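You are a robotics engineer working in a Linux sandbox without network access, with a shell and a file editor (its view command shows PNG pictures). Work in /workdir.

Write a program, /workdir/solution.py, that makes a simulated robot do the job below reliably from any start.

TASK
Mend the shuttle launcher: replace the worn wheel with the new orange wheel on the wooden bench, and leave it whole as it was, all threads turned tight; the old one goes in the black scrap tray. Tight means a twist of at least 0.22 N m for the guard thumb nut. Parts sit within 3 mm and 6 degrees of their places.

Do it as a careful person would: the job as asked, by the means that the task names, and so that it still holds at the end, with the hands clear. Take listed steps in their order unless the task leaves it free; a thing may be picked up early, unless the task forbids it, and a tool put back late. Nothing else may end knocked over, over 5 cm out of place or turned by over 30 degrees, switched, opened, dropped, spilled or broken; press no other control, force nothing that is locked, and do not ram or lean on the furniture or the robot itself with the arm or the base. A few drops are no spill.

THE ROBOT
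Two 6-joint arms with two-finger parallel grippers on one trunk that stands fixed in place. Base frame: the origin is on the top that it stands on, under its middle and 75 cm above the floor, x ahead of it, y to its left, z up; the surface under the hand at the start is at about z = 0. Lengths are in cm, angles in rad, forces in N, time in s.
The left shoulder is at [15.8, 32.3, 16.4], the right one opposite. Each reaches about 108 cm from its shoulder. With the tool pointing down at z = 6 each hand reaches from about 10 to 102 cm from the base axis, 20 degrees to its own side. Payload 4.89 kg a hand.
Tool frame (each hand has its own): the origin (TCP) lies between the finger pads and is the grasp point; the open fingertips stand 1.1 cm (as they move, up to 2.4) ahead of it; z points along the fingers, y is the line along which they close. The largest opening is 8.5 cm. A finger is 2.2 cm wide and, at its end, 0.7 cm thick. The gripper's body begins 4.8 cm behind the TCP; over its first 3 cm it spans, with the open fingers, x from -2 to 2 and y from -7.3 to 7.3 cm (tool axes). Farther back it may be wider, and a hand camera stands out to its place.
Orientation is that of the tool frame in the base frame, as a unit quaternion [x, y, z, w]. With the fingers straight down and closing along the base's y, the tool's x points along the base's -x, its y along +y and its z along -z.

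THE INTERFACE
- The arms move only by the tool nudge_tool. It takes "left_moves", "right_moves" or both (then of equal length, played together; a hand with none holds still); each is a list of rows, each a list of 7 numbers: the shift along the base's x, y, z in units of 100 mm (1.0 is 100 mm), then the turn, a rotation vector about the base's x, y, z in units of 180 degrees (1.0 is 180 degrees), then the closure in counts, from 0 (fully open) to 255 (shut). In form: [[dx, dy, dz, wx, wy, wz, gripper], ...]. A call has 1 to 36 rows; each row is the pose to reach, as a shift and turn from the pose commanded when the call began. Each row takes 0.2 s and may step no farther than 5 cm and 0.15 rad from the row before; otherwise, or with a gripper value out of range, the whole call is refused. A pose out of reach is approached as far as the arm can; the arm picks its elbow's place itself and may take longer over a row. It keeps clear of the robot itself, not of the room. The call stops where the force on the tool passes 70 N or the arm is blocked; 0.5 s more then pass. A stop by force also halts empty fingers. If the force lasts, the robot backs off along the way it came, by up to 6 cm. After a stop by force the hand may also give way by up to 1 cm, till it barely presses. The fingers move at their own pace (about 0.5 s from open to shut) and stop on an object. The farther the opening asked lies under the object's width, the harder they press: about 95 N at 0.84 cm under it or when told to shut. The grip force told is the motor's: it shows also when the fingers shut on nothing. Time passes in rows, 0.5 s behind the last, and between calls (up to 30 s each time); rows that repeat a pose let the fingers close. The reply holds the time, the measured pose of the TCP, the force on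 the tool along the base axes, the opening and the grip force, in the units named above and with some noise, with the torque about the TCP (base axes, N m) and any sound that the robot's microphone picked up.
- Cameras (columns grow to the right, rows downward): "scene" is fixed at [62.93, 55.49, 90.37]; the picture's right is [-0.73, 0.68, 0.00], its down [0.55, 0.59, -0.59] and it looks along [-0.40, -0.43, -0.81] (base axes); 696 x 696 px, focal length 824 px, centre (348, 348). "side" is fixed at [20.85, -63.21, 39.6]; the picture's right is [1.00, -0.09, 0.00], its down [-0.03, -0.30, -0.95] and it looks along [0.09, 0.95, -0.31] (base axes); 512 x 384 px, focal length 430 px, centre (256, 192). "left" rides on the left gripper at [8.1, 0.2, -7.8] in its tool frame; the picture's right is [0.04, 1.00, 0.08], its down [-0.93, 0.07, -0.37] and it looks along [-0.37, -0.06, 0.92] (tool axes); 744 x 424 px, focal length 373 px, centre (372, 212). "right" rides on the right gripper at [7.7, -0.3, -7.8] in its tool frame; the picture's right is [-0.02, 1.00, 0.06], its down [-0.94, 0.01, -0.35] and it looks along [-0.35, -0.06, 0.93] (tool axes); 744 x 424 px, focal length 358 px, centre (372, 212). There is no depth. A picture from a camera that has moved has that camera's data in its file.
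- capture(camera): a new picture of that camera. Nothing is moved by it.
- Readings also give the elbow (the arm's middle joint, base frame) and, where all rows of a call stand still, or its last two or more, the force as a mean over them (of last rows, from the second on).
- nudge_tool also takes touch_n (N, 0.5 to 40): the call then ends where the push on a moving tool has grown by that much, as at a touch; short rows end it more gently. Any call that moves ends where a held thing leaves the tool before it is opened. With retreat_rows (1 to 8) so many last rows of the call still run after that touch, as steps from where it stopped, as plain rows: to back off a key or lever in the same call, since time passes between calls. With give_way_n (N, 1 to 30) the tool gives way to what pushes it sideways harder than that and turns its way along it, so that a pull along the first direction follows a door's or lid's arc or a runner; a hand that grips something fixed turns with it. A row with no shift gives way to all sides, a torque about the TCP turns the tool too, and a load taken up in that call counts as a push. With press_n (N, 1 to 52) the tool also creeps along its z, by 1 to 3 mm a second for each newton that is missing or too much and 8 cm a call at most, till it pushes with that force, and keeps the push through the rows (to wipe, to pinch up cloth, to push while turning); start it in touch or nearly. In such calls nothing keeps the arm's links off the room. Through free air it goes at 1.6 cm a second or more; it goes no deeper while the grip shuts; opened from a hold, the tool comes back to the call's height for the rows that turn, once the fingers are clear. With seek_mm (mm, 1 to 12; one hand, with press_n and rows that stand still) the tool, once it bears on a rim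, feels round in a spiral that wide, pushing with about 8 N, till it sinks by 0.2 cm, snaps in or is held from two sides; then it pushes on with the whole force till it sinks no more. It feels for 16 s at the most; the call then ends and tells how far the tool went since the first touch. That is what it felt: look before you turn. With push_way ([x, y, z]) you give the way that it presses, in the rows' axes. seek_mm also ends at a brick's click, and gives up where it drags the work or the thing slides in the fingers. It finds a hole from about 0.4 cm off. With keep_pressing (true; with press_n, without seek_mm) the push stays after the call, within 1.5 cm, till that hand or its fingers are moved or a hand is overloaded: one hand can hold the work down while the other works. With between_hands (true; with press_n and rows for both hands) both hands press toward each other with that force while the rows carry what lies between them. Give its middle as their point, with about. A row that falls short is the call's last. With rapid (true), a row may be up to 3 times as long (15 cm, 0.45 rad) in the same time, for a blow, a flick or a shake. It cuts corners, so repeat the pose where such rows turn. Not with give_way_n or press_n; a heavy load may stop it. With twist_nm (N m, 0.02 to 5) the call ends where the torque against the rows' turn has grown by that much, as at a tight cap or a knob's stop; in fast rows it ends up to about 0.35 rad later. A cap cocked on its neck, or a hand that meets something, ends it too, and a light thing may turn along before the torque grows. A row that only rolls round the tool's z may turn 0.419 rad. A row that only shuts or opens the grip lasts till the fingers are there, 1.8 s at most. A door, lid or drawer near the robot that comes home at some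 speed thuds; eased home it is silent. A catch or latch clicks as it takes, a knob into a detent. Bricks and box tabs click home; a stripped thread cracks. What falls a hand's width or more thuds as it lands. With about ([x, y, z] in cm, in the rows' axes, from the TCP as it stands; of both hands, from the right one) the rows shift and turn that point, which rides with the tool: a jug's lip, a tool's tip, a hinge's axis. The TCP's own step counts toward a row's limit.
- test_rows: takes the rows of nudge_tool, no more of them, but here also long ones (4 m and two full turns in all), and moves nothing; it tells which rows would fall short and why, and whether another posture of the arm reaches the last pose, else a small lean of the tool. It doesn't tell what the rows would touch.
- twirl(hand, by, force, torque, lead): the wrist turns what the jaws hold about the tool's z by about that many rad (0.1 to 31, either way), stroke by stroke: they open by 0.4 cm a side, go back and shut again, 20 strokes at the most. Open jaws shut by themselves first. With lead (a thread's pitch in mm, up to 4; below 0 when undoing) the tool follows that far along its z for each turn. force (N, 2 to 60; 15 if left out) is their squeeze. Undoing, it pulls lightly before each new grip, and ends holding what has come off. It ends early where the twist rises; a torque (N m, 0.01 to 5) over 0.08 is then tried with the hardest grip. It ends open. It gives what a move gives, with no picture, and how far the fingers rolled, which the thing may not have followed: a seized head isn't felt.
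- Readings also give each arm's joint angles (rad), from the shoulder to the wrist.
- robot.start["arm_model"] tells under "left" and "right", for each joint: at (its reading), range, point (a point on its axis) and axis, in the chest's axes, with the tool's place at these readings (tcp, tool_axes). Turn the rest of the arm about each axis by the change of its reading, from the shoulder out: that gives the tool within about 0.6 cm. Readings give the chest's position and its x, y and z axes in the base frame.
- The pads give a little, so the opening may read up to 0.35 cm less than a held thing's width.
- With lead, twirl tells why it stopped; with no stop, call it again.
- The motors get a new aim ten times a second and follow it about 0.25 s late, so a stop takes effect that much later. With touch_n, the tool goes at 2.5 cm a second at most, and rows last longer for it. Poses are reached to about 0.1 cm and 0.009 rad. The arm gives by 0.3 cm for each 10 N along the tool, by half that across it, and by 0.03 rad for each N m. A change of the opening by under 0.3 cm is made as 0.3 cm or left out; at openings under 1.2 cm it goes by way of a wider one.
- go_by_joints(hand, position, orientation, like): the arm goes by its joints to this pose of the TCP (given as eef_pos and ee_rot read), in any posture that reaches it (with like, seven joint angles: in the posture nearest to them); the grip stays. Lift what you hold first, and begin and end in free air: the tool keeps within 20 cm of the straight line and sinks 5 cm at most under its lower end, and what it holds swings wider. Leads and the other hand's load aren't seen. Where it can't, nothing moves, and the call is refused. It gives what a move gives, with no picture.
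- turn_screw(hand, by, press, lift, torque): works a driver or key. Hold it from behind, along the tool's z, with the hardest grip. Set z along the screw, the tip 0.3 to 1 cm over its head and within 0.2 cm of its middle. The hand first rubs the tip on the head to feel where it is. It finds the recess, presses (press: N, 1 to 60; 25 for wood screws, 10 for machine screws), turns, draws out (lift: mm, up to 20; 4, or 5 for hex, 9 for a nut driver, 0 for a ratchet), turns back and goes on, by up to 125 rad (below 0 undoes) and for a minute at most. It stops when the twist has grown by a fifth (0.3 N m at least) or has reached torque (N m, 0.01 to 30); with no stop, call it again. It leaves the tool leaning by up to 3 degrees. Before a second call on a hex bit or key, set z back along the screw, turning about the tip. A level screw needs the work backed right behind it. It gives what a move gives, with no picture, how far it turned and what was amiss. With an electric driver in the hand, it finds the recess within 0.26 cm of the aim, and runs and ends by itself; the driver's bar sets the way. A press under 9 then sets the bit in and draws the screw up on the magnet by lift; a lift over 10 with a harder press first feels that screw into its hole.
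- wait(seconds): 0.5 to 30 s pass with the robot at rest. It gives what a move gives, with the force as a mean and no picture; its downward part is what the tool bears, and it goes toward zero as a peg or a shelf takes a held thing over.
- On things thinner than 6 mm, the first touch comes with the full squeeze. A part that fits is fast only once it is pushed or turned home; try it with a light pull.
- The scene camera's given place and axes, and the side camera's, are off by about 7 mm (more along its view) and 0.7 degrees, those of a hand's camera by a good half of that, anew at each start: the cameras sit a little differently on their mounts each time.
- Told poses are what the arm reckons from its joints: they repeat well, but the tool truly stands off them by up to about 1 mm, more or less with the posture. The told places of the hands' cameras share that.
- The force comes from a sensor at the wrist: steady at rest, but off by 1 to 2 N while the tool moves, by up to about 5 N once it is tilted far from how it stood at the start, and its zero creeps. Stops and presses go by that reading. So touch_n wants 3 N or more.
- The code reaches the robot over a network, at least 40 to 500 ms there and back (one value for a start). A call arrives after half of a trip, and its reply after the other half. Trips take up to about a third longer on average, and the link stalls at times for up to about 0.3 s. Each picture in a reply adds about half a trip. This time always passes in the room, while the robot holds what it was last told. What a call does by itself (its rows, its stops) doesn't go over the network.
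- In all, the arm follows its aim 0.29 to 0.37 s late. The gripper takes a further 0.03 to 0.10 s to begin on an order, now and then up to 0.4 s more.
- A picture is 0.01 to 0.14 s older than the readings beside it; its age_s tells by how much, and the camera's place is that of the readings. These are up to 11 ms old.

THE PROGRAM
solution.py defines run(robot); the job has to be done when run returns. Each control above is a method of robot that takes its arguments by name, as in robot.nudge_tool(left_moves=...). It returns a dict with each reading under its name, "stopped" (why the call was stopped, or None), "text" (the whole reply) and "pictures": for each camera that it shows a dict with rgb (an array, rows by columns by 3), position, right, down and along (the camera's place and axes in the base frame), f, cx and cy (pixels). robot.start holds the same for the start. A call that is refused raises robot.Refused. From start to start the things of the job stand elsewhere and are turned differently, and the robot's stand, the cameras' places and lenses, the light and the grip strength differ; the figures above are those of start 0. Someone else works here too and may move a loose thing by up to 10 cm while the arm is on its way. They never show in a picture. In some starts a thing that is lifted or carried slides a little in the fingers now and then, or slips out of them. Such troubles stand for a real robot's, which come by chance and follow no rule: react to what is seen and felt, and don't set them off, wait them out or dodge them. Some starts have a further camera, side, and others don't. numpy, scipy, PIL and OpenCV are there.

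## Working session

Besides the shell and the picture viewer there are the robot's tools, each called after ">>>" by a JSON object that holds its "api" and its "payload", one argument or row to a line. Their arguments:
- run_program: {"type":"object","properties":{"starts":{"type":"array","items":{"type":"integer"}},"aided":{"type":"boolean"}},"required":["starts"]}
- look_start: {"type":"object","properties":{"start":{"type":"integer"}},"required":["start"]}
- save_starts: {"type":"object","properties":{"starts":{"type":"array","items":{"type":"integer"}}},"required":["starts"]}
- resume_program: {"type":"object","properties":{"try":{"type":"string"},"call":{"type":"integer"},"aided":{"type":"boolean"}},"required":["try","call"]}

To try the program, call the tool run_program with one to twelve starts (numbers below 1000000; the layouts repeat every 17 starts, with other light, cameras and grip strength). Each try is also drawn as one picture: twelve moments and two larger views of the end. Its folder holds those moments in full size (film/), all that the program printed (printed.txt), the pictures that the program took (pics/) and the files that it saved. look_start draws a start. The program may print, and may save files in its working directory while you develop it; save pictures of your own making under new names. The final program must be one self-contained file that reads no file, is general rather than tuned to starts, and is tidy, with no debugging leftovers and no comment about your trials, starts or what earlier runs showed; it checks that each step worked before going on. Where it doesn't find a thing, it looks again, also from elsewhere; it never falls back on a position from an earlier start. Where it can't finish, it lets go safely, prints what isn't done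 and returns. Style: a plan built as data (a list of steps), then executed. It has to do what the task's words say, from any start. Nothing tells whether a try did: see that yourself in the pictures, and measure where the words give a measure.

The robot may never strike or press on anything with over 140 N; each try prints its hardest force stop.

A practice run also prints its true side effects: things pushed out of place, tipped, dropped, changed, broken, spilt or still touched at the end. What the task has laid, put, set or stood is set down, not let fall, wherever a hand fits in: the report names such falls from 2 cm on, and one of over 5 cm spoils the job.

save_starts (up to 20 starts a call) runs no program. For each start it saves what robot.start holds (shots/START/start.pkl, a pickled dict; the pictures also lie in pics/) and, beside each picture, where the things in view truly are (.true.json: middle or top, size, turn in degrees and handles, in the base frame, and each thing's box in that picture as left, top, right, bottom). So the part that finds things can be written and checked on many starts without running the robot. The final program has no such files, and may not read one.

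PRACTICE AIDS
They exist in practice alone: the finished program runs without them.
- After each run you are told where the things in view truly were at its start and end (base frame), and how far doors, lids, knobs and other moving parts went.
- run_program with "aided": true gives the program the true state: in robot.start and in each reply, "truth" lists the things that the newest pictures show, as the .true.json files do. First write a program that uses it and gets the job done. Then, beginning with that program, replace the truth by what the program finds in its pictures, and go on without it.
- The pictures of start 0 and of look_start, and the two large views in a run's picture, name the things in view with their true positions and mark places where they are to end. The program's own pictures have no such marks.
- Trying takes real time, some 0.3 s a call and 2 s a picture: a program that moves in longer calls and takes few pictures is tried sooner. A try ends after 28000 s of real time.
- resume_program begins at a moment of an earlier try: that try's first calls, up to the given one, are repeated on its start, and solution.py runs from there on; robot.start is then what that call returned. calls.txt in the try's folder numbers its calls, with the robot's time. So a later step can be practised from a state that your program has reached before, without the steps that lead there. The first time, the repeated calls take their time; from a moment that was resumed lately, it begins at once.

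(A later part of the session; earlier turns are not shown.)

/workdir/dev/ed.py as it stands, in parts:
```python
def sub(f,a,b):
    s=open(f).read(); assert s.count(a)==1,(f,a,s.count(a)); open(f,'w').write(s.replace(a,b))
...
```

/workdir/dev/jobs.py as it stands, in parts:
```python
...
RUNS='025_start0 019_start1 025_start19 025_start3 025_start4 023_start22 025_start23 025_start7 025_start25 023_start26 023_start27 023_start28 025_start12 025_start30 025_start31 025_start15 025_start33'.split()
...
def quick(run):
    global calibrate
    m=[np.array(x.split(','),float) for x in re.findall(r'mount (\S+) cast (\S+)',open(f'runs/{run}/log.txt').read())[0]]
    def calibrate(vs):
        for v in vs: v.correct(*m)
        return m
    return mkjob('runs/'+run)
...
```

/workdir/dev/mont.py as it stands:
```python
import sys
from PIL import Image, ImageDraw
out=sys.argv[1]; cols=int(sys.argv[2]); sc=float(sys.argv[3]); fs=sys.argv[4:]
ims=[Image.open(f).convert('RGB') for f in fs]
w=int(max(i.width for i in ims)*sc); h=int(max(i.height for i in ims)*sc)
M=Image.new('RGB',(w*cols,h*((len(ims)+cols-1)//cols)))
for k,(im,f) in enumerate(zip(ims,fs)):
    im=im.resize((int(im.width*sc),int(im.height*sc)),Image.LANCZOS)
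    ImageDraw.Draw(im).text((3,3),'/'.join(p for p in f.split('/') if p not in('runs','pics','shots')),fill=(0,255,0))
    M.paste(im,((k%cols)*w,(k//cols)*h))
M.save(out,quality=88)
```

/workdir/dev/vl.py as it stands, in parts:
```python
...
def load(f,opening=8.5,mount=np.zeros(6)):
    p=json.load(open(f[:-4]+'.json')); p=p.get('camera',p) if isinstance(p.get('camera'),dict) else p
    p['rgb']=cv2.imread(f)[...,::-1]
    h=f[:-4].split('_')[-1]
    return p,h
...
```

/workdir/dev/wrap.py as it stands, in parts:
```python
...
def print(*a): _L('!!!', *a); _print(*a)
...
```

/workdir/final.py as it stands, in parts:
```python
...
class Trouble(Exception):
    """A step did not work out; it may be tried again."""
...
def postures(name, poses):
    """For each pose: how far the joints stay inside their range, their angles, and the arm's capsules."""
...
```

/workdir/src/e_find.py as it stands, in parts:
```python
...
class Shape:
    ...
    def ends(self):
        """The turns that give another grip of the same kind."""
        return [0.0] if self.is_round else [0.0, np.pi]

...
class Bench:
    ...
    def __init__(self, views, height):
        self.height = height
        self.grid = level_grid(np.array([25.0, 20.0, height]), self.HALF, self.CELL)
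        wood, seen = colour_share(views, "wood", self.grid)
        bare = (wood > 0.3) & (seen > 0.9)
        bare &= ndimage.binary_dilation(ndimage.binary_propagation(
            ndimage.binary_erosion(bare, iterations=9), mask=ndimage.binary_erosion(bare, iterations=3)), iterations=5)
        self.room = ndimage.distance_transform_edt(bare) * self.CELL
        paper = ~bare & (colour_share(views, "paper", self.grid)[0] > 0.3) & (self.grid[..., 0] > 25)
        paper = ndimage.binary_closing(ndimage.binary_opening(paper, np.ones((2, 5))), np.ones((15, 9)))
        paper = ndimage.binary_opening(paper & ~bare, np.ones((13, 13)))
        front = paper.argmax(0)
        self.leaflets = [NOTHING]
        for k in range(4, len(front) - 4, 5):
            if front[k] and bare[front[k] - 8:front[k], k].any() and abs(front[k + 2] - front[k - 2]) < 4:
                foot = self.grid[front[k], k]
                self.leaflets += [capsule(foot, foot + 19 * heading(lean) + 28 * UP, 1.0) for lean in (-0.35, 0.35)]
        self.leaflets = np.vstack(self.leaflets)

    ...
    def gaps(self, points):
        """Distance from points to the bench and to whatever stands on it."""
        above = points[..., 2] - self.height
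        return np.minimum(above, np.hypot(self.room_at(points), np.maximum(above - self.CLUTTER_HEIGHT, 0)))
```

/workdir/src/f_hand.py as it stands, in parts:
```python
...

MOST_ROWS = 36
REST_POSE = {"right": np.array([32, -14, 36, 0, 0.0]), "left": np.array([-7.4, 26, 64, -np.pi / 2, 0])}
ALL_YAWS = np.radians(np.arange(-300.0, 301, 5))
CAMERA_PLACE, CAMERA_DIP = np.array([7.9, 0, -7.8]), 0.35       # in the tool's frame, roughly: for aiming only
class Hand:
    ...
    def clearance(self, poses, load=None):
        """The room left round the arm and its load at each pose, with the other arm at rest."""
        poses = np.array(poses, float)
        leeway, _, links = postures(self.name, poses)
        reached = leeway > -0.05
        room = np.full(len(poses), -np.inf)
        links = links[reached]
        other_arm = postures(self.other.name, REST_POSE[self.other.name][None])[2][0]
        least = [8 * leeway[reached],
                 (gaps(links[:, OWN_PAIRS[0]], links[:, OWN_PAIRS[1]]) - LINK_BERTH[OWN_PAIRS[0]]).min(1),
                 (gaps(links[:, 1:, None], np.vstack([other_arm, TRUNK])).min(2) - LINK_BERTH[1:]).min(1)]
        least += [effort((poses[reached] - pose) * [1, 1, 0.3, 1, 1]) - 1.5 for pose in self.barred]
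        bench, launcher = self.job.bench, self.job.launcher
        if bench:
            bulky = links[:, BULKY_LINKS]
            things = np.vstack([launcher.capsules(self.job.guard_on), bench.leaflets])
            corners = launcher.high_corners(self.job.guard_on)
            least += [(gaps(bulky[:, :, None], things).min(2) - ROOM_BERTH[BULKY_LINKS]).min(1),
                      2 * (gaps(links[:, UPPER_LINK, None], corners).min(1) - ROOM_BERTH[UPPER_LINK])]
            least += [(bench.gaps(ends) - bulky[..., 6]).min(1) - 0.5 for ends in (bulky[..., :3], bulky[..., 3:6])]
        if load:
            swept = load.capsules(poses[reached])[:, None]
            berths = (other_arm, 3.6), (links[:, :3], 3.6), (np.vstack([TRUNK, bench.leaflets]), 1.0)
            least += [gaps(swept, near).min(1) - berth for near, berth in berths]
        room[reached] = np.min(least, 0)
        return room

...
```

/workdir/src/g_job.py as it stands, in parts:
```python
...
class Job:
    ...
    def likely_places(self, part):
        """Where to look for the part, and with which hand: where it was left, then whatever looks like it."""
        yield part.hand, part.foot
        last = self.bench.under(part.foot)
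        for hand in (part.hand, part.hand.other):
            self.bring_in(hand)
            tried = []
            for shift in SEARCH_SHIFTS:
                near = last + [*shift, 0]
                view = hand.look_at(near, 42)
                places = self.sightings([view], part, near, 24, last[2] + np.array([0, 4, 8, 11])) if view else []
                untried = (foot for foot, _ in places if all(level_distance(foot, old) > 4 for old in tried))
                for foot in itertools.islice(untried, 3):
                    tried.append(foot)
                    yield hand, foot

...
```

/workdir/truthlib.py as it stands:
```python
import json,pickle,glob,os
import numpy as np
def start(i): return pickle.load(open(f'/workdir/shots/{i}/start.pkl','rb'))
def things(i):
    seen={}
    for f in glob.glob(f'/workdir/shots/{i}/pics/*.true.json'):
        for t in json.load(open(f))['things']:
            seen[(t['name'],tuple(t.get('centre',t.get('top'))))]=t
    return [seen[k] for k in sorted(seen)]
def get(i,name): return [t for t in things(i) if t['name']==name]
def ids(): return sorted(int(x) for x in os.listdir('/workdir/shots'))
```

```bash
cd /workdir; ls runs | tail -14; ls runs/028_start36 runs/028_start36/film; grep -n -i "leant" runs/028_start36/printed.txt | cut -c1-600 | head; cat dev/ev.py; cat dev/wrap.py
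```

```text
026_start99
027_start39
028_start36
028_start37
028_start41
028_start42
028_start50
028_start52
028_start56
028_start57
028_start60
028_start62
028_start63
028_start66
runs/028_start36:
calls.txt
film
film.png
log.txt
pics
printed.txt
solution.py
state150.pkl
state1690.pkl
state170.pkl
state184.pkl
state196.pkl
state20.pkl
state59.pkl
views.pkl

runs/028_start36/film:
00_0s.png
01_59s.png
02_140s.png
03_228s.png
04_364s.png
05_561s.png
06_862s.png
07_1067s.png
08_1320s.png
09_1662s.png
10_2279s.png
11_2614s.png
import sys,re
# ev.py run start [from [count]] : the recovery events of a try
L=open(f'/workdir/runs/{sys.argv[1]}_start{sys.argv[2]}/log.txt').read().split('\n'); a=int(sys.argv[3]) if len(sys.argv)>3 else 0; n=int(sys.argv[4]) if len(sys.argv)>4 else 12; c=0; out=[]
for l in L:
    m=re.match(r'(\d+) ',l)
    if m: c=int(m[1])
    if c<a: continue
    if re.search(r'attitude|FOUND|!!!|INJECTED|CRASH',l): out.append(f'{c} '+re.sub(r' from \S+| views.*','',l.strip())[:150])
    elif re.search(r'grip<pick_up<put_right|release<set_down<put_right',l): out.append(re.sub(r't=\d+ |<\S+| n=\d+ | F=\S+ Tz=\S+','',l)[:150])
print(f'# {sys.argv[2]}'); print('\n'.join(out[:n]))


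# ================= development only: log every call =================
import os as _os, sys as _sys, time as _time, pickle as _pickle, traceback as _tb
np.set_printoptions(precision=2, suppress=True, linewidth=200)
_log = open('log.txt', 'w'); _T0 = _time.time(); _S = {'n': 0, 'job': None, 'truth': []}
def _L(*a): _log.write(' '.join(str(x) for x in a) + '\n'); _log.flush()
def _f(v, d=2): return ','.join(f'{x:.{d}f}' for x in np.ravel(v))
_NAMES = {'right nut': 'guard thumb nut', 'left nut': 'guard thumb nut', 'guard': 'wheel guard', 'cap': 'spindle cap', 'flange': 'wheel flange', 'worn wheel': 'worn wheel', 'new wheel': 'orange wheel', 'tray': 'scrap tray'}
def _true(part, near):
    c = [t for t in _S['truth'] if t['name'] == _NAMES[part.name]]
    if not c: return ''
    t = min(c, key=lambda t: np.linalg.norm(np.array(t['centre']) - near))
    return f"[{part.name} off {_f(np.array(t['centre']) - UP * part.shape.height / 2 - near)} yaw {t['yaw']} tilt {t['tilt']}]"
class _Robot:
    def __init__(s, r): s.r, s.start, s.Refused = r, r.start, r.Refused
    def __getattr__(s, name):
        def call(**kw):
            who = '<'.join(f.name for f in _tb.extract_stack()[::-1][1:6] if f.name not in ('play', 'nudge', '_cp2', 'carry_out', 'run', '_step'))
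            try: r = getattr(s.r, name)(**kw)
            except s.Refused as e: _L('REFUSED', who, e); raise
            _S['n'] += 1
            if r.get('truth') is not None: _S['truth'] = r['truth']
            if name == 'capture': _L(_S['n'], 'capture', kw['camera'], who); return r
            h = kw.get('hand') or ('right' if 'right_moves' in kw else 'left'); job = _S['job']; hand = getattr(job, h)
            old, job.readings = job.readings, r; p = hand.measured; F = hand.force; job.readings = old
            ex = ' | '.join(l for l in r['text'].split('\n') if not l.startswith(('clock', 'left_', 'right_', 'chest', 'left joints', 'right joints')))
            ex = ex.replace("the force on the tool changed by as much as was asked; the commanded pose now lies on the row's line, as far along as the tool got", "TOUCH").replace('; the commanded pose is now the measured one', '').replace(f' ({h} hand)', '')
            o = ' '.join(f'{k}={v}' for k, v in kw.items() if k.endswith(('_n', '_mm', '_nm')))
            _L(_S['n'], f"t={r['clock']:.0f} {h[0].upper()} {who} n={len(kw.get(h + '_moves', []))} {o} p={_f(p[:3])} a={_f(np.degrees(p[3:]), 1)} F={_f(F, 1)} Tz={r[h + '_wrist_torque'][2]} w={r[h + '_gripper_width']}/{r[h + '_finger_force']:.0f}",
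               _true(hand.load, p[:3] - UP * hand.load.shape.grip_height) if hand.load else '', ex)
            return r
        return call
_init = Job.__init__
def _init2(s, r): _S['job'] = s; _init(s, r)
Job.__init__ = _init2
_fo = fit_outline
def fit_outline(*a, **k):
    f = _fo(*a, **k); _L(f'   fit {a[1].colour} {_f(f.foot)} yaw {np.degrees(f.yaw):.2f} share {f.share:.2f} over {f.oversize:.2f}'); return f
_cp = Job.check_place
def _cp2(s, hand, part, near, *a, **k):
    ok = _cp(s, hand, part, near, *a, **k); _L('   SEEN' if ok else '   NOT SEEN', part.name, _f(part.foot), 'shift', _f((part.foot - near)[:2]), _true(part, part.foot)); return ok
Job.check_place = _cp2
_fa = fit_attitude
def fit_attitude(*a):
    t = _time.process_time(); m, ax, q = _fa(*a); _L(f'   attitude {a[1].colour} from {_f(a[2])} middle {_f(m)} axis {_f(ax[:, 2])} match {q:.2f} views {len(a[0])} cpu {_time.process_time() - t:.0f}'); return m, ax, q
_fi = Job.find
def _fi2(s, part):
    _fi(s, part)
    if part.has_fallen: _L('   FOUND', part.name, _f(part.foot), f'lean {np.degrees(np.arccos(part.axis[2])):.0f}', _true(part, part.foot + (part.axis - UP) * part.shape.height / 2))
Job.find = _fi2
_nu = Hand.nudge
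def _nu2(s, poses, **o):
    # fault injection of my own: open the fingers on the way
    D = _S.get('drop')
    if D and s.load and not o and _S['step'] in D and s.pose[2] > s.load.foot[2] + 0.1:
        k = D[_S['step']]
        if k >= len(poses): D[_S['step']] -= len(poses)
        else:
            del D[_S['step']]; poses = np.array(poses)[np.minimum(np.arange(k + 3), len(poses) - 1)]
            real = s.job.robot.__getattr__('nudge_tool')
            def loose(**kw):
                for row in kw[f'{s.name}_moves'][k:]: row[6] = 255 * (1 - (s.load.shape.grip_width + 0.4) / 8.5)
                return real(**kw)
            s.job.robot.nudge_tool = loose; _nu(s, poses); del s.job.robot.nudge_tool
            _L('   INJECTED DROP', s.load.name)
            return _nu(s, poses[-1:].repeat(4, 0))
    return _nu(s, poses, **o)
Hand.nudge = _nu2
_cal = calibrate
def calibrate(*a):
    m, c = _cal(*a); _L('   mount', _f(m, 5), 'cast', _f(c, 3)); return m, c
_co = carry_out
def _state(job):
    r, job.robot = job.robot, None
    def plain(o):
        if isinstance(o, (Job, Hand, Part, Shape, Launcher, Bench, View)):
            if id(o) not in memo:
                memo[id(o)] = None; memo[id(o)] = (type(o).__name__, {k: plain(v) for k, v in vars(o).items()})
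            return ('@', id(o))
        if isinstance(o, (list, tuple)): return type(o)(plain(v) for v in o)
        if isinstance(o, dict): return {k: plain(v) for k, v in o.items() if k != 'pictures'}
        if isinstance(o, np.ndarray) and o.dtype == np.float32: return o.astype(np.float16)
        return o
    memo = {}; root = plain(job); job.robot = r
    return root, memo
def _revive(root, memo):
    objs = {k: object.__new__(globals()[c]) for k, (c, _) in memo.items()}
    def back(o):
        if isinstance(o, tuple) and len(o) == 2 and isinstance(o[0], str) and o[0] == '@': return objs[o[1]]
        if isinstance(o, (list, tuple)): return type(o)(back(v) for v in o)
        if isinstance(o, dict): return {k: back(v) for k, v in o.items()}
        if isinstance(o, np.ndarray) and o.dtype == np.float16: return o.astype(np.float32)
        return o
    for k, (_, d) in memo.items(): vars(objs[k]).update(back(d))
    return back(root)
def carry_out(job, step):
    _L(f'=== {describe(step)} after call {_S["n"]} real {_time.time() - _T0:.0f} cpu {_time.process_time():.0f}')
    _S['step'] = describe(step)
    if job.bench and not _os.environ.get('FAKE'):
        v, job.views = job.views, []
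        if not _os.path.exists('views.pkl'):
            j2 = object.__new__(Job); j2.robot = None; j2.views = v; _pickle.dump(_state(j2), open('views.pkl', 'wb'))
        _pickle.dump((PLAN.index(step) if step in PLAN else -1, _state(job)), open(f'state{_S["n"]}.pkl', 'wb')); job.views = v
    return _co(job, step)
_print = print
def print(*a): _L('!!!', *a); _print(*a)
_run = run
def run(robot):
    try: _run2(robot)
    except Exception: _L('CRASH', _tb.format_exc()); _print('CRASH')
def _run2(robot):
    if DROPS:
        g = np.random.default_rng(int(robot.start['pictures']['scene']['f'] * 1000))
        steps = [describe(s) for s in PLAN if len(s) > 1 and s[0] is not Job.press_home]
        _S['drop'] = DROPS if isinstance(DROPS, dict) else {s: int(g.integers(3, 24) + (20 if 'scrap' in s else 8 if 'take' in s else 0)) for s in steps if g.random() < DROPS}; _L('drops', _S['drop'])
    if RESUME:
        k, st = _pickle.load(open(f'/workdir/runs/{RESUME[0]}/state{RESUME[1]}.pkl', 'rb')); job = _S['job'] = _revive(*st); _S['n'] = RESUME[1]
        job.views = _revive(*_pickle.load(open(f'/workdir/runs/{RESUME[0]}/views.pkl', 'rb'))).views
        job.robot, job.readings = _Robot(robot), robot.start
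        for step in PLAN[k:k + RESUME[2]]:
            if not carry_out(job, step): break
    else: _run(_Robot(robot))
    _L(f'=== end real {_time.time() - _T0:.0f} cpu {_time.process_time():.0f}')
```

```bash
cd /workdir; python3 - <<'E'
import json,glob
from collections import defaultdict
for s in range(17):
    th={}
    for f in glob.glob(f'shots/{s}/pics/*.true.json'):
        d=json.load(open(f))
        items=d if isinstance(d,list) else d.get('things',d)
        for t in items:
            th[t.get('name')]=t
    print(s,[(k,[round(x) for x in (v.get('middle') or v.get('top'))]) for k,v in th.items() if any(w in k for w in ('switch','wall','leaflet','shelf','socket','lamp','board','window'))])
E
```

```text
Traceback (most recent call last):
  File "<stdin>", line 10, in <module>
TypeError: 'NoneType' object is not iterable
```

```bash
cd /workdir; grep -n -i "leant" runs/028_start36/log.txt | cut -c1-520 | head -8; python3 - <<'E'
import json,glob
f=glob.glob('shots/0/pics/*.true.json')
d=json.load(open(f[0])); print(f[0], str(d)[:600])
for s in range(17):
    th={}
    for f in glob.glob(f'shots/{s}/pics/*.true.json'):
        d=json.load(open(f))
        items=d if isinstance(d,list) else d.get('things',d)
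        for t in items:
            th[t.get('name')]=t
    print(s,[(k,[round(x) for x in v['centre']],[round(x) for x in v.get('size',[])]) for k,v in th.items() if v['centre'][2]+v.get('size',[0,0,0])[2]/2>13.5])
E
```

```text
497:400 t=770 L _nu2<travel<look_at n=14  p=55.14,77.31,15.81 a=-23.9,30.1 F=1.4,0.2,0.9 Tz=0.06 w=8.52/0  the left wrist leant on something, up to 175 N | hardest press of base, trunk or arm so far: 55 N | stops so far: 1 | stopped in row 13: the arm was blocked (hand on something outside)
731:574 t=1012 L _nu2<travel<look_at n=14  p=55.64,78.29,16.37 a=-32.0,31.3 F=1.5,-0.1,0.9 Tz=0.07 w=8.52/0  the left wrist leant on something, up to 155 N | hardest press of base, trunk or arm so far: 123 N | stops so far: 2 | stopped in row 13: the arm was blocked (hand on something outside)
957:744 t=1248 L _nu2<travel<look_at n=9  p=55.27,76.12,19.04 a=-11.5,27.4 F=1.9,0.5,1.0 Tz=0.07 w=8.52/0  the left wrist leant on something, up to 117 N | hardest press of base, trunk or arm so far: 123 N | stops so far: 3 | stopped in row 9: the arm was blocked (hand on something outside)
shots/0/pics/000_side.true.json {'time_s': 0.0, 'things': [{'name': 'wheel guard', 'centre': [27.6, 12.0, 11.6], 'size': [30.7, 4.9, 2.9], 'yaw': -92.0, 'tilt': 0, 'foot_top_z': [10.1, 13.0], 'box': [240, 190, 276, 255]}, {'name': 'orange wheel', 'centre': [21.5, -10.5, 1.8], 'size': [9.2, 9.2, 3.7], 'yaw': 129.0, 'tilt': 0, 'foot_top_z': [0.0, 3.7], 'box': [194, 311, 259, 363]}, {'name': 'wheel flange', 'centre': [27.9, 17.8, 7.4], 'size': [4.1, 4.1, 0.8], 'yaw': -92.0, 'tilt': 0, 'foot_top_z': [6.9, 7.8]}, {'name': 'orange wheel', 'centre': [27.4, 6.2, 5.1], 'size': [9.2, 9.2, 3.7], 'yaw': -92.0, 'tilt': 0, 'foot_top_z': [Traceback (most recent call last):
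  File "<stdin>", line 11, in <module>
KeyError: 'centre'
```

View /workdir/runs/028_start36/film.png

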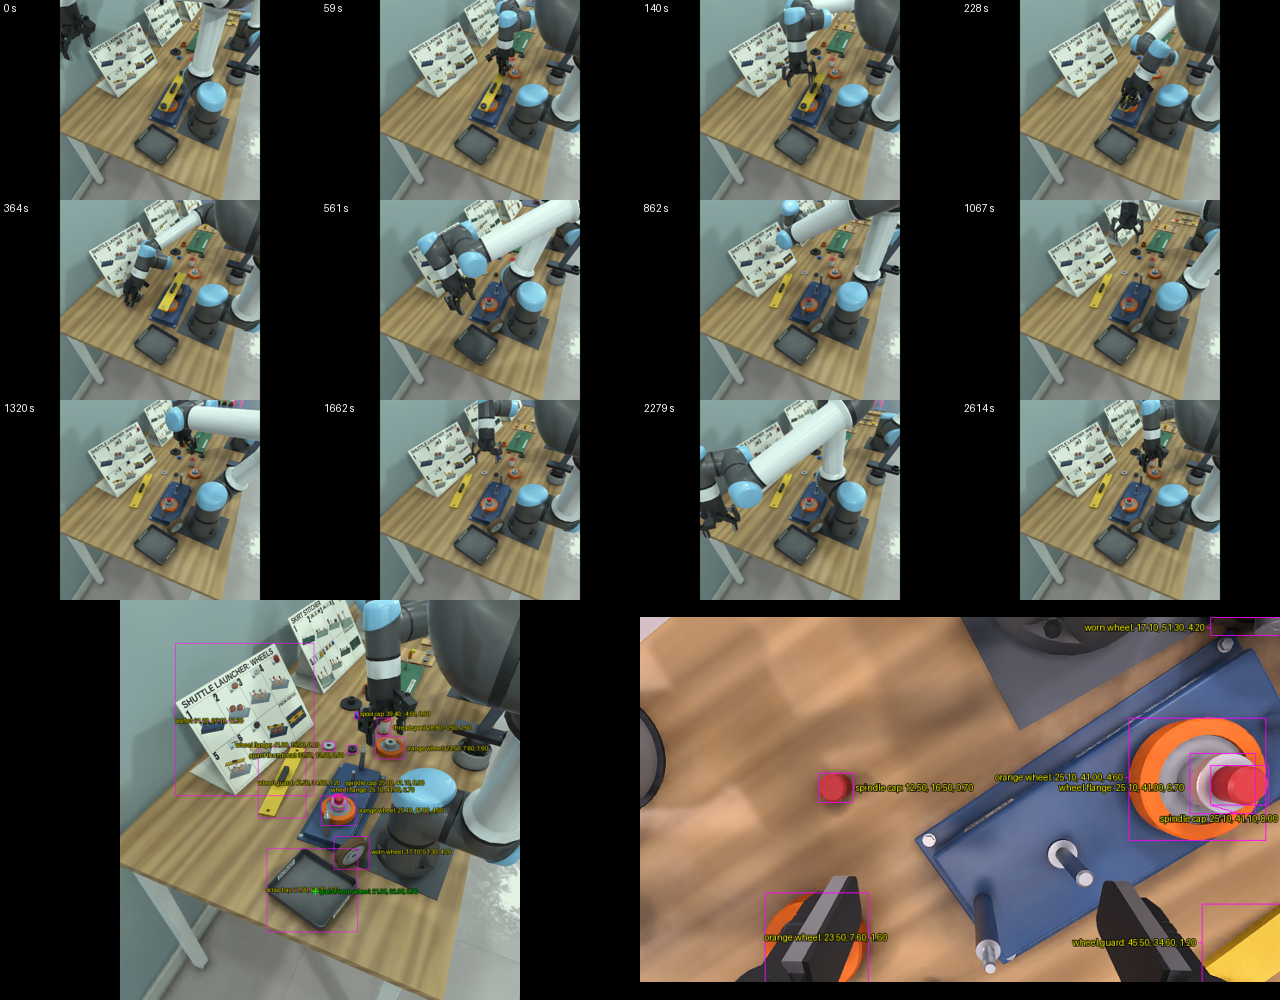

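```bash
cd /workdir; cat src/*.py > final.py; cat > dev/fwd.py <<'E'
import sys,re,glob,json
sys.path.insert(0,'/workdir')
from final import *
def far(name,p):
    l=postures(name,np.array([p]))[2][0]; return (np.maximum(l[:,0],l[:,3])+l[:,6]).max(), (np.maximum(l[:,1],l[:,4])+l[:,6]).max(), (np.minimum(l[:,1],l[:,4])-l[:,6]).min()
for p in [(55.14,77.31,15.81,-23.9,30.1),(55.64,78.29,16.37,-32,31.3),(55.27,76.12,19.04,-11.5,27.4)]:
    print(far('left',[*p[:3],*np.radians(p[3:])]))
for d in sorted(glob.glob('/workdir/runs/02[56]_*')):
    best=(0,''); 
    for l in open(d+'/log.txt'):
        m=re.match(r'\d+ t=\d+ ([RL]) (\S+) .* p=(\S+) a=(\S+)',l)
        if m:
            p=[*map(float,m[3].split(',')),*np.radians(list(map(float,m[4].split(','))))]
            best=max(best,(round(far('right' if m[1]=='R' else 'left',p)[0],1),m[2][-40:]))
    s=int(d.split('start')[1]); print(d[-13:],s%17,best)
for s in range(17):
    th={}
    for f in glob.glob(f'shots/{s}/pics/*.true.json'):
        for t in json.load(open(f))['things']:
            if 'centre' in t and 'foot_top_z' in t and t['foot_top_z'][1]>13.8: th[t['name'],round(t['centre'][1])]=t
    print(s,[(k[0],[round(x) for x in v['centre']],round(v['foot_top_z'][1])) for k,v in th.items()])
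E
python3 dev/fwd.py; cat dev/maps.py
```

```text
(np.float64(71.95590876167209), np.float64(82.67231111511016), np.float64(23.523509242851716))
(np.float64(72.0207172848597), np.float64(83.11571805679729), np.float64(23.422798027588026))
(np.float64(71.87257972009745), np.float64(83.76530931415908), np.float64(23.71532736949706))
ns/025_start0 0 (np.float64(63.1), '_nu2<travel<reach_round')
s/025_start12 12 (np.float64(77.1), '_nu2<travel<reach_round')
s/025_start15 15 (np.float64(64.4), '_nu2<travel<set_down')
s/025_start19 2 (np.float64(65.0), '_nu2<travel<look_at')
s/025_start23 6 (np.float64(59.4), '_nu2<travel<look_at')
s/025_start25 8 (np.float64(56.0), '_nu2<travel<bring_in')
ns/025_start3 3 (np.float64(63.0), '_nu2<travel<look_at')
s/025_start30 13 (np.float64(59.0), '_nu2<travel<look_at')
s/025_start31 14 (np.float64(55.1), '_nu2<travel<look_at')
s/025_start33 16 (np.float64(53.0), '_nu2<travel<look_at')
ns/025_start4 4 (np.float64(61.4), '_nu2<travel<bring_in')
ns/025_start7 7 (np.float64(62.3), '_nu2<travel<look_at')
s/026_start34 0 (np.float64(60.1), '_nu2<travel<look_at')
s/026_start35 1 (np.float64(65.2), '_nu2<travel<look_at')
s/026_start38 4 (np.float64(61.5), '_nu2<travel<bring_in')
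s/026_start39 5 (np.float64(53.2), '_nu2<travel<bring_in')
s/026_start40 6 (np.float64(57.2), '_nu2<travel<look_at')
s/026_start43 9 (np.float64(57.6), '_nu2<travel<bring_in')
s/026_start44 10 (np.float64(57.4), '_nu2<travel<look_at')
s/026_start45 11 (np.float64(53.6), '_nu2<travel<bring_in')
s/026_start46 12 (np.float64(52.7), 'make_room<_run2')
s/026_start47 13 (np.float64(54.2), '_nu2<travel<bring_in')
s/026_start49 15 (np.float64(59.9), '_nu2<travel<bring_in')
s/026_start99 14 (np.float64(55.2), '_nu2<travel<bring_in')
0 [('leaflet', [60, 20, 12], 25)]
1 [('leaflet', [56, 33, 13], 26)]
2 []
3 []
4 []
5 [('leaflet', [49, 33, 12], 24)]
6 [('leaflet', [52, 11, 14], 28)]
7 []
8 [('leaflet', [60, 32, 12], 25)]
9 [('leaflet', [54, 40, 13], 26)]
10 [('leaflet', [54, 28, 12], 25)]
11 [('leaflet', [48, 34, 12], 24)]
12 [('leaflet', [46, 16, 12], 25)]
13 [('leaflet', [52, 27, 13], 26), ('leaflet', [61, -27, 13], 26)]
14 [('leaflet', [47, 35, 13], 26)]
15 [('leaflet', [52, 25, 12], 26)]
16 [('leaflet', [52, 13, 14], 28)]
exec(open('/workdir/dev/jobs.py').read())
ims=[]
for run in _a or RUNS:
    job=quick(run); i=int(run.split('start')[1])%17; im=benchmap(job,i); print(i,park(job,im),flush=True); cv2.putText(im,str(i),(70,230),0,1.5,(255,255,0),3); ims.append(im[180:680,60:])
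sheet(ims,4,'v/a.jpg',.6)
```

```bash
cd /workdir; cat dev/jobs.py; cat dev/vl.py 2>/dev/null | head -40; cat > dev/edge.py <<'E'
exec(open('/workdir/dev/jobs.py').read())
for run in _a or RUNS:
    job=quick(run); i=int(run.split('start')[1])%17; b=job.bench
    xs=b.grid[b.room>0]; L=b.leaflets
    print(i,run,'bare x',xs[:,0].min(),xs[:,0].max(),'y',xs[:,1].min(),xs[:,1].max(),'leaflet foot', (L[:,0].min(),L[:,0].max()) if len(L) else None,flush=True)
E
python3 dev/edge.py; python3 dev/mont.py v/a.jpg 6 0.42 $(for s in $(seq 0 16); do echo shots/$s/pics/000_scene.png; done)
```

```text
# cache surveyed views per run (calibration only)
import sys; _a=sys.argv[1:]; sys.argv=sys.argv[:1]; __name__='x'
exec(open('/workdir/dev/t9.py').read())
import pickle
RUNS='025_start0 019_start1 025_start19 025_start3 025_start4 023_start22 025_start23 025_start7 025_start25 023_start26 023_start27 023_start28 025_start12 025_start30 025_start31 025_start15 025_start33'.split()
_cal=calibrate
def quick(run):
    global calibrate
    m=[np.array(x.split(','),float) for x in re.findall(r'mount (\S+) cast (\S+)',open(f'runs/{run}/log.txt').read())[0]]
    def calibrate(vs):
        for v in vs: v.correct(*m)
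        return m
    return mkjob('runs/'+run)
def benchmap(job,i):
    b=job.bench; acc=0;n=0
    for v in job.views:
        u=v.sample(v.unhidden(),b.grid); acc=acc+v.sample(v.rgb,b.grid)*u[...,None]; n=n+u
    im=(acc/np.maximum(n,1)[...,None]); im[b.room>0]=im[b.room>0]*0.7+[0,70,0]
    im=cv2.resize(im.astype(np.uint8),None,fx=3,fy=3,interpolation=0)
    for c in b.leaflets: cv2.line(im,px(b,c[:3]),px(b,c[3:6]),(0,0,255),2)
    for l in tr.alltruth(i,'leaflet'):
        w,d,h=l['size']; a=heading(np.radians(l['yaw'])); n=heading(np.radians(l['yaw']+90))
        cv2.polylines(im,[np.array([px(b,l['c']+s*a*w/2+u*n*d/2) for s,u in((1,1),(1,-1),(-1,-1),(-1,1))])],True,(255,0,255),2)
    return im
def park(job,im):
    out=[]; b=job.bench
    for name in ('right nut','left nut','guard','cap','flange'):
        p=job.parts[name]
        if 'nut' in name: hand,g,half=job.choose_strokes(p)
        else: hand,g=job.choose_grip(p); half=0
        pl=job.free_place(hand,p,g[4]); p.foot,p.yaw=pl[:3]-p.shape.grip_height*UP,pl[3]
        out.append(f"{name[:2]}:{hand.name[0]}{np.degrees(g[4]):.0f}"+(f"/{np.degrees(2*half):.0f}" if half else '')+f"({pl[0]:.0f},{pl[1]:.0f})")
        cv2.polylines(im,[np.array([px(b,p.foot+q) for q in p.shape.outline(p.yaw)[0]])],True,(255,255,255),2)
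    for n,w,to in (('scrap',job.parts['worn wheel'],job.parts['tray'].foot+0.4*UP),('new',job.parts['new wheel'],job.parts['new wheel'].seat)):
        try: hand,g,pl=job.choose_grip(w,(to,0.)); out.append(f'{n}:{hand.name[0]}{np.degrees(g[4]):.0f}')
        except Trouble as t: out.append(str(t))
    return ' '.join(out)
def sheet(ims,cols,f,scale):
    ims=[cv2.resize(im,None,fx=scale,fy=scale,interpolation=cv2.INTER_AREA) for im in ims]
    while len(ims)%cols: ims.append(ims[0]*0)
    cv2.imwrite(f,np.vstack([np.hstack(ims[k:k+cols]) for k in range(0,len(ims),cols)])[...,::-1])
import sys,glob,json,os,time; sys.path[:0]=['/workdir','/workdir/dev']; os.chdir('/workdir')
exec(''.join(open(f).read() for f in sorted(glob.glob('src/*.py'))))
np.set_printoptions(precision=2,suppress=True,linewidth=200)
def load(f,opening=8.5,mount=np.zeros(6)):
    p=json.load(open(f[:-4]+'.json')); p=p.get('camera',p) if isinstance(p.get('camera'),dict) else p
    p['rgb']=cv2.imread(f)[...,::-1]
    h=f[:-4].split('_')[-1]
    return p,h
def views(run,hand):
    out=[]
    for f in sorted(glob.glob(f'{run}/pics/*_{hand}.png'))[1:]:
        p,h=load(f); A=np.column_stack([p[k] for k in ('right','down','along')])
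        M=np.array([[0,-.935,-.36],[1,0,-.06],[.06,-.36,.93]]); R=Rotation.from_matrix(A@M.T).as_matrix()
        out.append(View(p,p['position']-R@[7.9,0,-7.8],R,8.5))
    return out

import re
def runviews(run):
    """call number -> lazily loaded, corrected View"""
    log=open(run+'/log.txt').read(); fs=[f for f in sorted(glob.glob(run+'/pics/*.png'),key=lambda f:int(f.split('/')[-1].split('_')[0])) if '/000_' not in f]
    calls=[int(c) for c in re.findall(r'^(\d+) capture',log,re.M)]; fs=dict(zip(calls,fs[len(fs)-len(calls):]))
    cal={h:[np.array(x.split(','),float) for x in m] for h,m in zip(('right','left'),re.findall(r'mount (\S+) cast (\S+)',log))}
    def get(c,raw=False):
        p,h=load(fs[c]); A=np.column_stack([p[k] for k in ('right','down','along')])
        M=np.array([[0,-.935,-.36],[1,0,-.06],[.06,-.36,.93]]); R=Rotation.from_matrix(A@M.T).as_matrix()
        v=View(p,p['position']-R@[7.9,0,-7.8],R,8.5)
        if not raw:
            if h not in cal: cal[h]=calibrate([get(k,True) for k in calls if h in fs[k]][:9 if h=='right' else 5],[get(k) for k in calls[:9]] if h=='left' else [])
            v.correct(*cal[h])
        return v
    return get
0 025_start0 bare x -7.0 69.5 y -45.0 50.0 leaflet foot (np.float64(49.0), np.float64(70.0))
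1 019_start1 bare x -7.5 75.0 y -45.0 82.0 leaflet foot (np.float64(43.0), np.float64(51.5))
2 025_start19 bare x -10.0 73.5 y -45.0 76.5 leaflet foot (np.float64(50.5), np.float64(72.5))
3 025_start3 bare x -6.0 76.0 y -45.0 78.0 leaflet foot (np.float64(49.0), np.float64(54.0))
4 025_start4 bare x -6.0 75.5 y -45.0 82.5 leaflet foot (np.float64(50.5), np.float64(54.5))
5 023_start22 bare x -11.5 74.0 y -45.0 78.5 leaflet foot (np.float64(39.0), np.float64(50.0))
6 025_start23 bare x -11.0 72.5 y -45.0 47.5 leaflet foot (np.float64(40.5), np.float64(74.0))
7 025_start7 bare x -7.5 76.5 y -45.0 85.0 leaflet foot (np.float64(40.0), np.float64(64.5))
8 025_start25 bare x -9.5 75.5 y -45.0 69.5 leaflet foot (np.float64(48.5), np.float64(79.5))
9 023_start26 bare x -13.0 74.0 y -45.0 82.0 leaflet foot (np.float64(43.0), np.float64(68.5))
10 023_start27 bare x -7.5 75.5 y -45.0 69.5 leaflet foot (np.float64(45.5), np.float64(48.5))
11 023_start28 bare x -11.0 71.5 y -45.0 76.0 leaflet foot (np.float64(35.0), np.float64(46.0))
12 025_start12 bare x -12.0 71.0 y -45.0 53.0 leaflet foot (np.float64(35.5), np.float64(70.0))
13 025_start30 bare x -11.0 75.0 y -45.0 85.0 leaflet foot (np.float64(41.0), np.float64(71.5))
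14 025_start31 bare x -14.0 74.5 y -45.0 83.0 leaflet foot (np.float64(33.0), np.float64(66.5))
15 025_start15 bare x -7.0 80.0 y -45.0 85.0 leaflet foot (np.float64(39.5), np.float64(80.5))
16 025_start33 bare x -8.0 77.0 y -45.0 85.0 leaflet foot (np.float64(40.0), np.float64(77.5))
```

View /workdir/v/a.jpg

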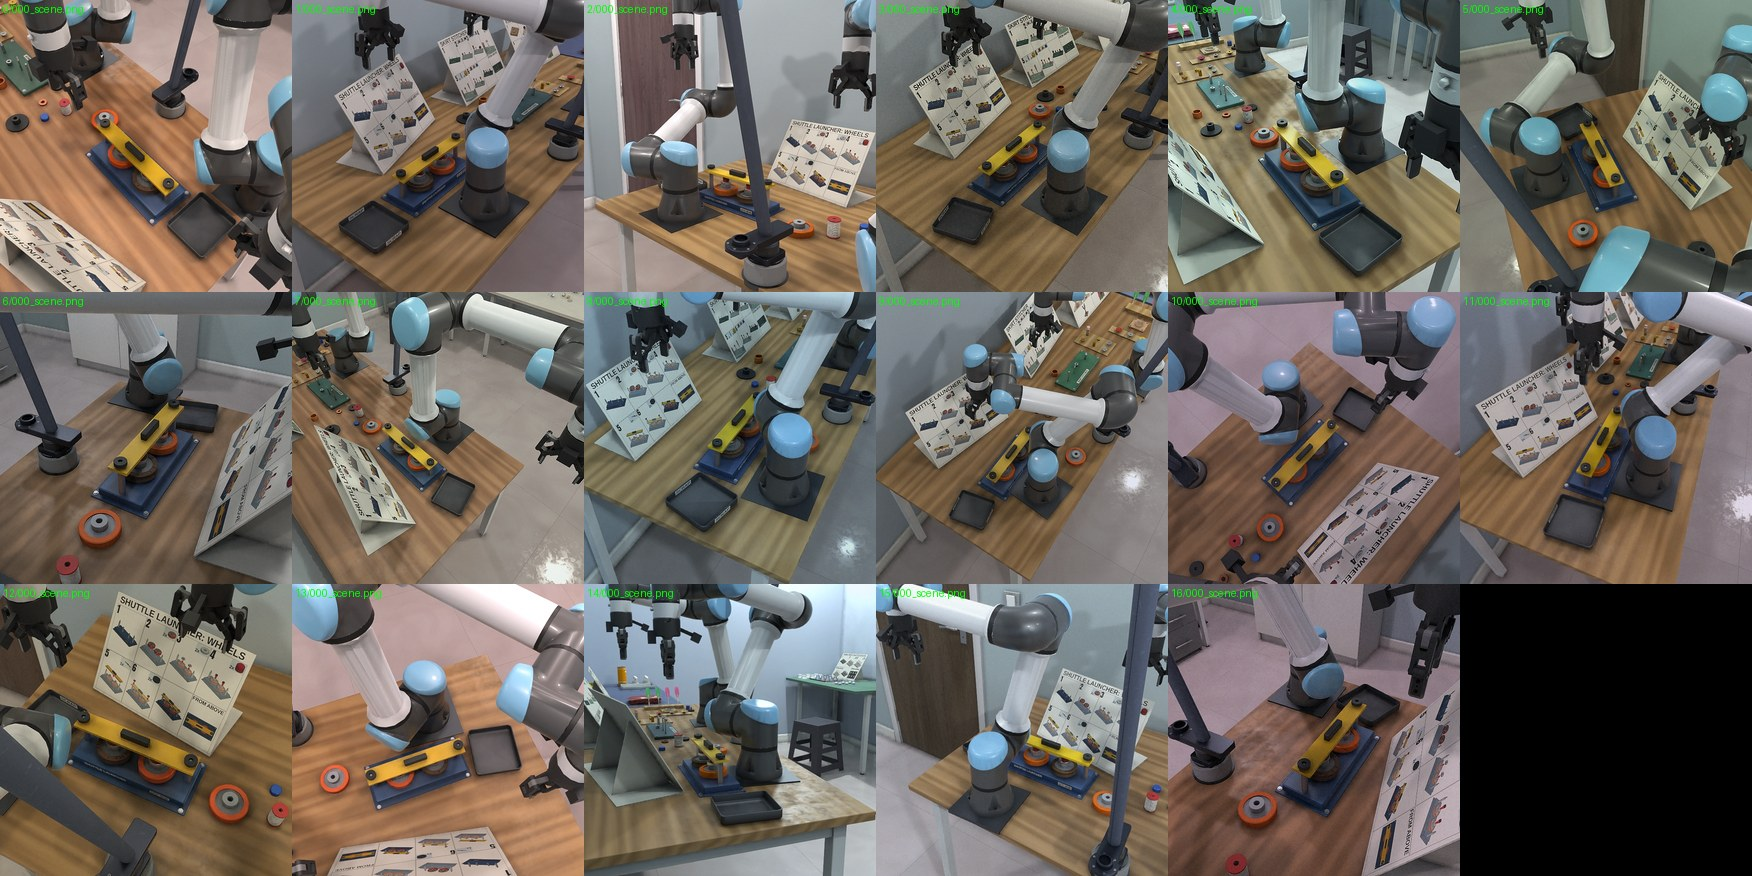

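```bash
cd /workdir; cp -r src bak/src4; cat dev/ed.py; cat dev/t9.py; python3 - <<'E'
import sys; sys.path.insert(0,'dev')
from ed import *
sub(E,'''        self.room = ndimage.distance_transform_edt(bare) * self.CELL
''','''        if not bare.any():
            raise Trouble("cannot see any bare bench")
        self.room = ndimage.distance_transform_edt(bare) * self.CELL
        self.near_corner, self.far_corner = np.percentile(self.grid[bare], [2, 98], axis=0)
''')
sub(F,'''            least += [(bench.gaps(ends) - bulky[..., 6]).min(1) - 0.5 for ends in (bulky[..., :3], bulky[..., 3:6])]
''','''            for ends in (bulky[..., :3], bulky[..., 3:6]):
                to_wall = bench.far_corner[0] - WALL_BERTH - ends[..., 0]
                least.append((np.minimum(bench.gaps(ends), to_wall) - bulky[..., 6]).min(1) - 0.5)
''')
sub(F,'''MOST_ROWS = 36
''','''MOST_ROWS = 36
WALL_BERTH = 3.0        # from the bench's far edge, behind which a wall may stand
''')
sub(G,'''near = last + [*shift, 0]''','''near = np.clip(last + [*shift, 0], self.bench.near_corner, self.bench.far_corner)''')
E
sed -i "s/print(i,run,'bare x'.*/print(i,run,b.near_corner,b.far_corner,flush=True)/" dev/edge.py; python3 dev/edge.py
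```

```text
def sub(f,a,b):
    s=open(f).read(); assert s.count(a)==1,(f,a,s.count(a)); open(f,'w').write(s.replace(a,b))
def between(f,a,b,new):
    s=open(f).read(); assert s.count(a)==1,(f,a,s.count(a)); i=s.index(a); j=s.index(b,i+len(a)); open(f,'w').write(s[:i]+new+s[j:])
A,B,D,E,F,G=['/workdir/src/'+n+'.py' for n in ('a_head','b_arm','d_view','e_find','f_hand','g_job')]
exec(open('/workdir/dev/vl.py').read())
import truthlib as T, tr
def mkjob(run):
    class R: start=T.start(0); Refused=KeyError
    job=Job(R()); vs=views(run,"right")[:9]; it=iter(vs)
    job.right.travel=lambda *a:None; job.right.capture=lambda:next(it)
    job.left.pose,job.right.pose=REST_POSE['left'],REST_POSE['right']
    global SURVEY_POSES; SURVEY_POSES=[(0,0,0,0,0)]*len(vs)
    job.survey(); return job
def px(b,p): c=(np.array(p)-b.grid[0,0])[:2]/b.CELL*3; return int(c[1]),int(c[0])
if __name__=='__main__':
  ims=[]
  for run in sys.argv[1:]:
    t=time.time(); job=mkjob(run); b=job.bench; i=int(run.split('start')[1])%17
    print(run,i,'t',round(time.time()-t,1),'new',job.parts['new wheel'].foot,'tray',job.parts['tray'].foot,[t['c'] for t in tr.alltruth(i,'scrap tray')])
    acc=0;n=0
    for v in job.views:
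        u=v.sample(v.unhidden(),b.grid); acc=acc+v.sample(v.rgb,b.grid)*u[...,None]; n=n+u
    im=(acc/np.maximum(n,1)[...,None]); im[b.room>0]=im[b.room>0]*0.7+[0,70,0]
    im=cv2.resize(im.astype(np.uint8),None,fx=3,fy=3,interpolation=0)
    for c in b.leaflets: cv2.line(im,px(b,c[:3]),px(b,c[3:6]),(0,0,255),1)
    for l in tr.alltruth(i,'leaflet'):
        w,d,h=l['size']; a=heading(np.radians(l['yaw'])); n=heading(np.radians(l['yaw']+90))
        cv2.polylines(im,[np.array([px(b,l['c']+s*a*w/2+u*n*d/2) for s,u in((1,1),(1,-1),(-1,-1),(-1,1))])],True,(255,0,255))
    for name in ('right nut','left nut','guard','cap','flange'):
        p=job.parts[name]; t=time.time()
        if 'nut' in name: hand,g,half=job.choose_strokes(p)
        else: hand,g=job.choose_grip(p); half=0
        pl=job.free_place(hand,p,g[4]); p.foot,p.yaw=pl[:3]-p.shape.grip_height*UP,pl[3]
        print('  ',name,hand.name,np.degrees([g[3],g[4],2*half]).round(),pl[:2],np.degrees(pl[3]).round(),round(time.time()-t,1))
        cv2.polylines(im,[np.array([px(b,p.foot+q) for q in p.shape.outline(p.yaw)[0]])],True,(255,255,255))
    hand,g,pl=job.choose_grip(job.parts['worn wheel'],(job.parts['tray'].foot+0.4*UP,0.)); print('   scrap',hand.name,np.degrees([g[3],g[4],pl[3]]))
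    w=job.parts['new wheel']; hand,g,pl=job.choose_grip(w,(w.seat,0.)); print('   new',hand.name,np.degrees([g[3],g[4],pl[3]]))
    ims.append(im[130:650,60:])
  while len(ims)%2: ims.append(ims[0]*0)
  cv2.imwrite('v/a.jpg',np.vstack([np.hstack(ims[k:k+2]) for k in range(0,len(ims),2)])[...,::-1])
0 025_start0 [ -4.5  -42.     0.12] [64.84 48.    0.12]
1 019_start1 [ -5.   -42.5   -0.57] [71.   76.5  -0.57]
2 025_start19 [ -5.   -41.    -0.01] [69.5  73.   -0.01]
3 025_start3 [ -4.   -41.     0.04] [71.   75.5   0.04]
4 025_start4 [ -3.   -42.    -0.02] [72.   77.5  -0.02]
5 023_start22 [ -8.5  -36.    -0.16] [67.5  73.   -0.16]
6 025_start23 [ -9.   -41.5   -0.35] [68.5  44.5  -0.35]
7 025_start7 [ -4.   -41.    -0.12] [72.5  78.5  -0.12]
8 025_start25 [ -6.5  -39.     0.15] [70.5  66.    0.15]
9 023_start26 [ -8.   -41.5   -0.45] [69.   78.   -0.45]
10 023_start27 [ -5.   -40.5   -0.79] [72.5  67.5  -0.79]
11 023_start28 [ -8.5  -37.    -0.73] [67.5  73.5  -0.73]
12 025_start12 [ -9.   -42.    -0.05] [68.5  50.   -0.05]
13 025_start30 [ -7.   -40.    -0.32] [70.5  76.   -0.32]
14 025_start31 [ -9.5  -42.5   -0.36] [69.   78.5  -0.36]
15 025_start15 [ -3.5  -40.5   -0.49] [75.5  79.   -0.49]
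16 025_start33 [ -4.5  -40.    -0.36] [72.5  82.   -0.36]
```

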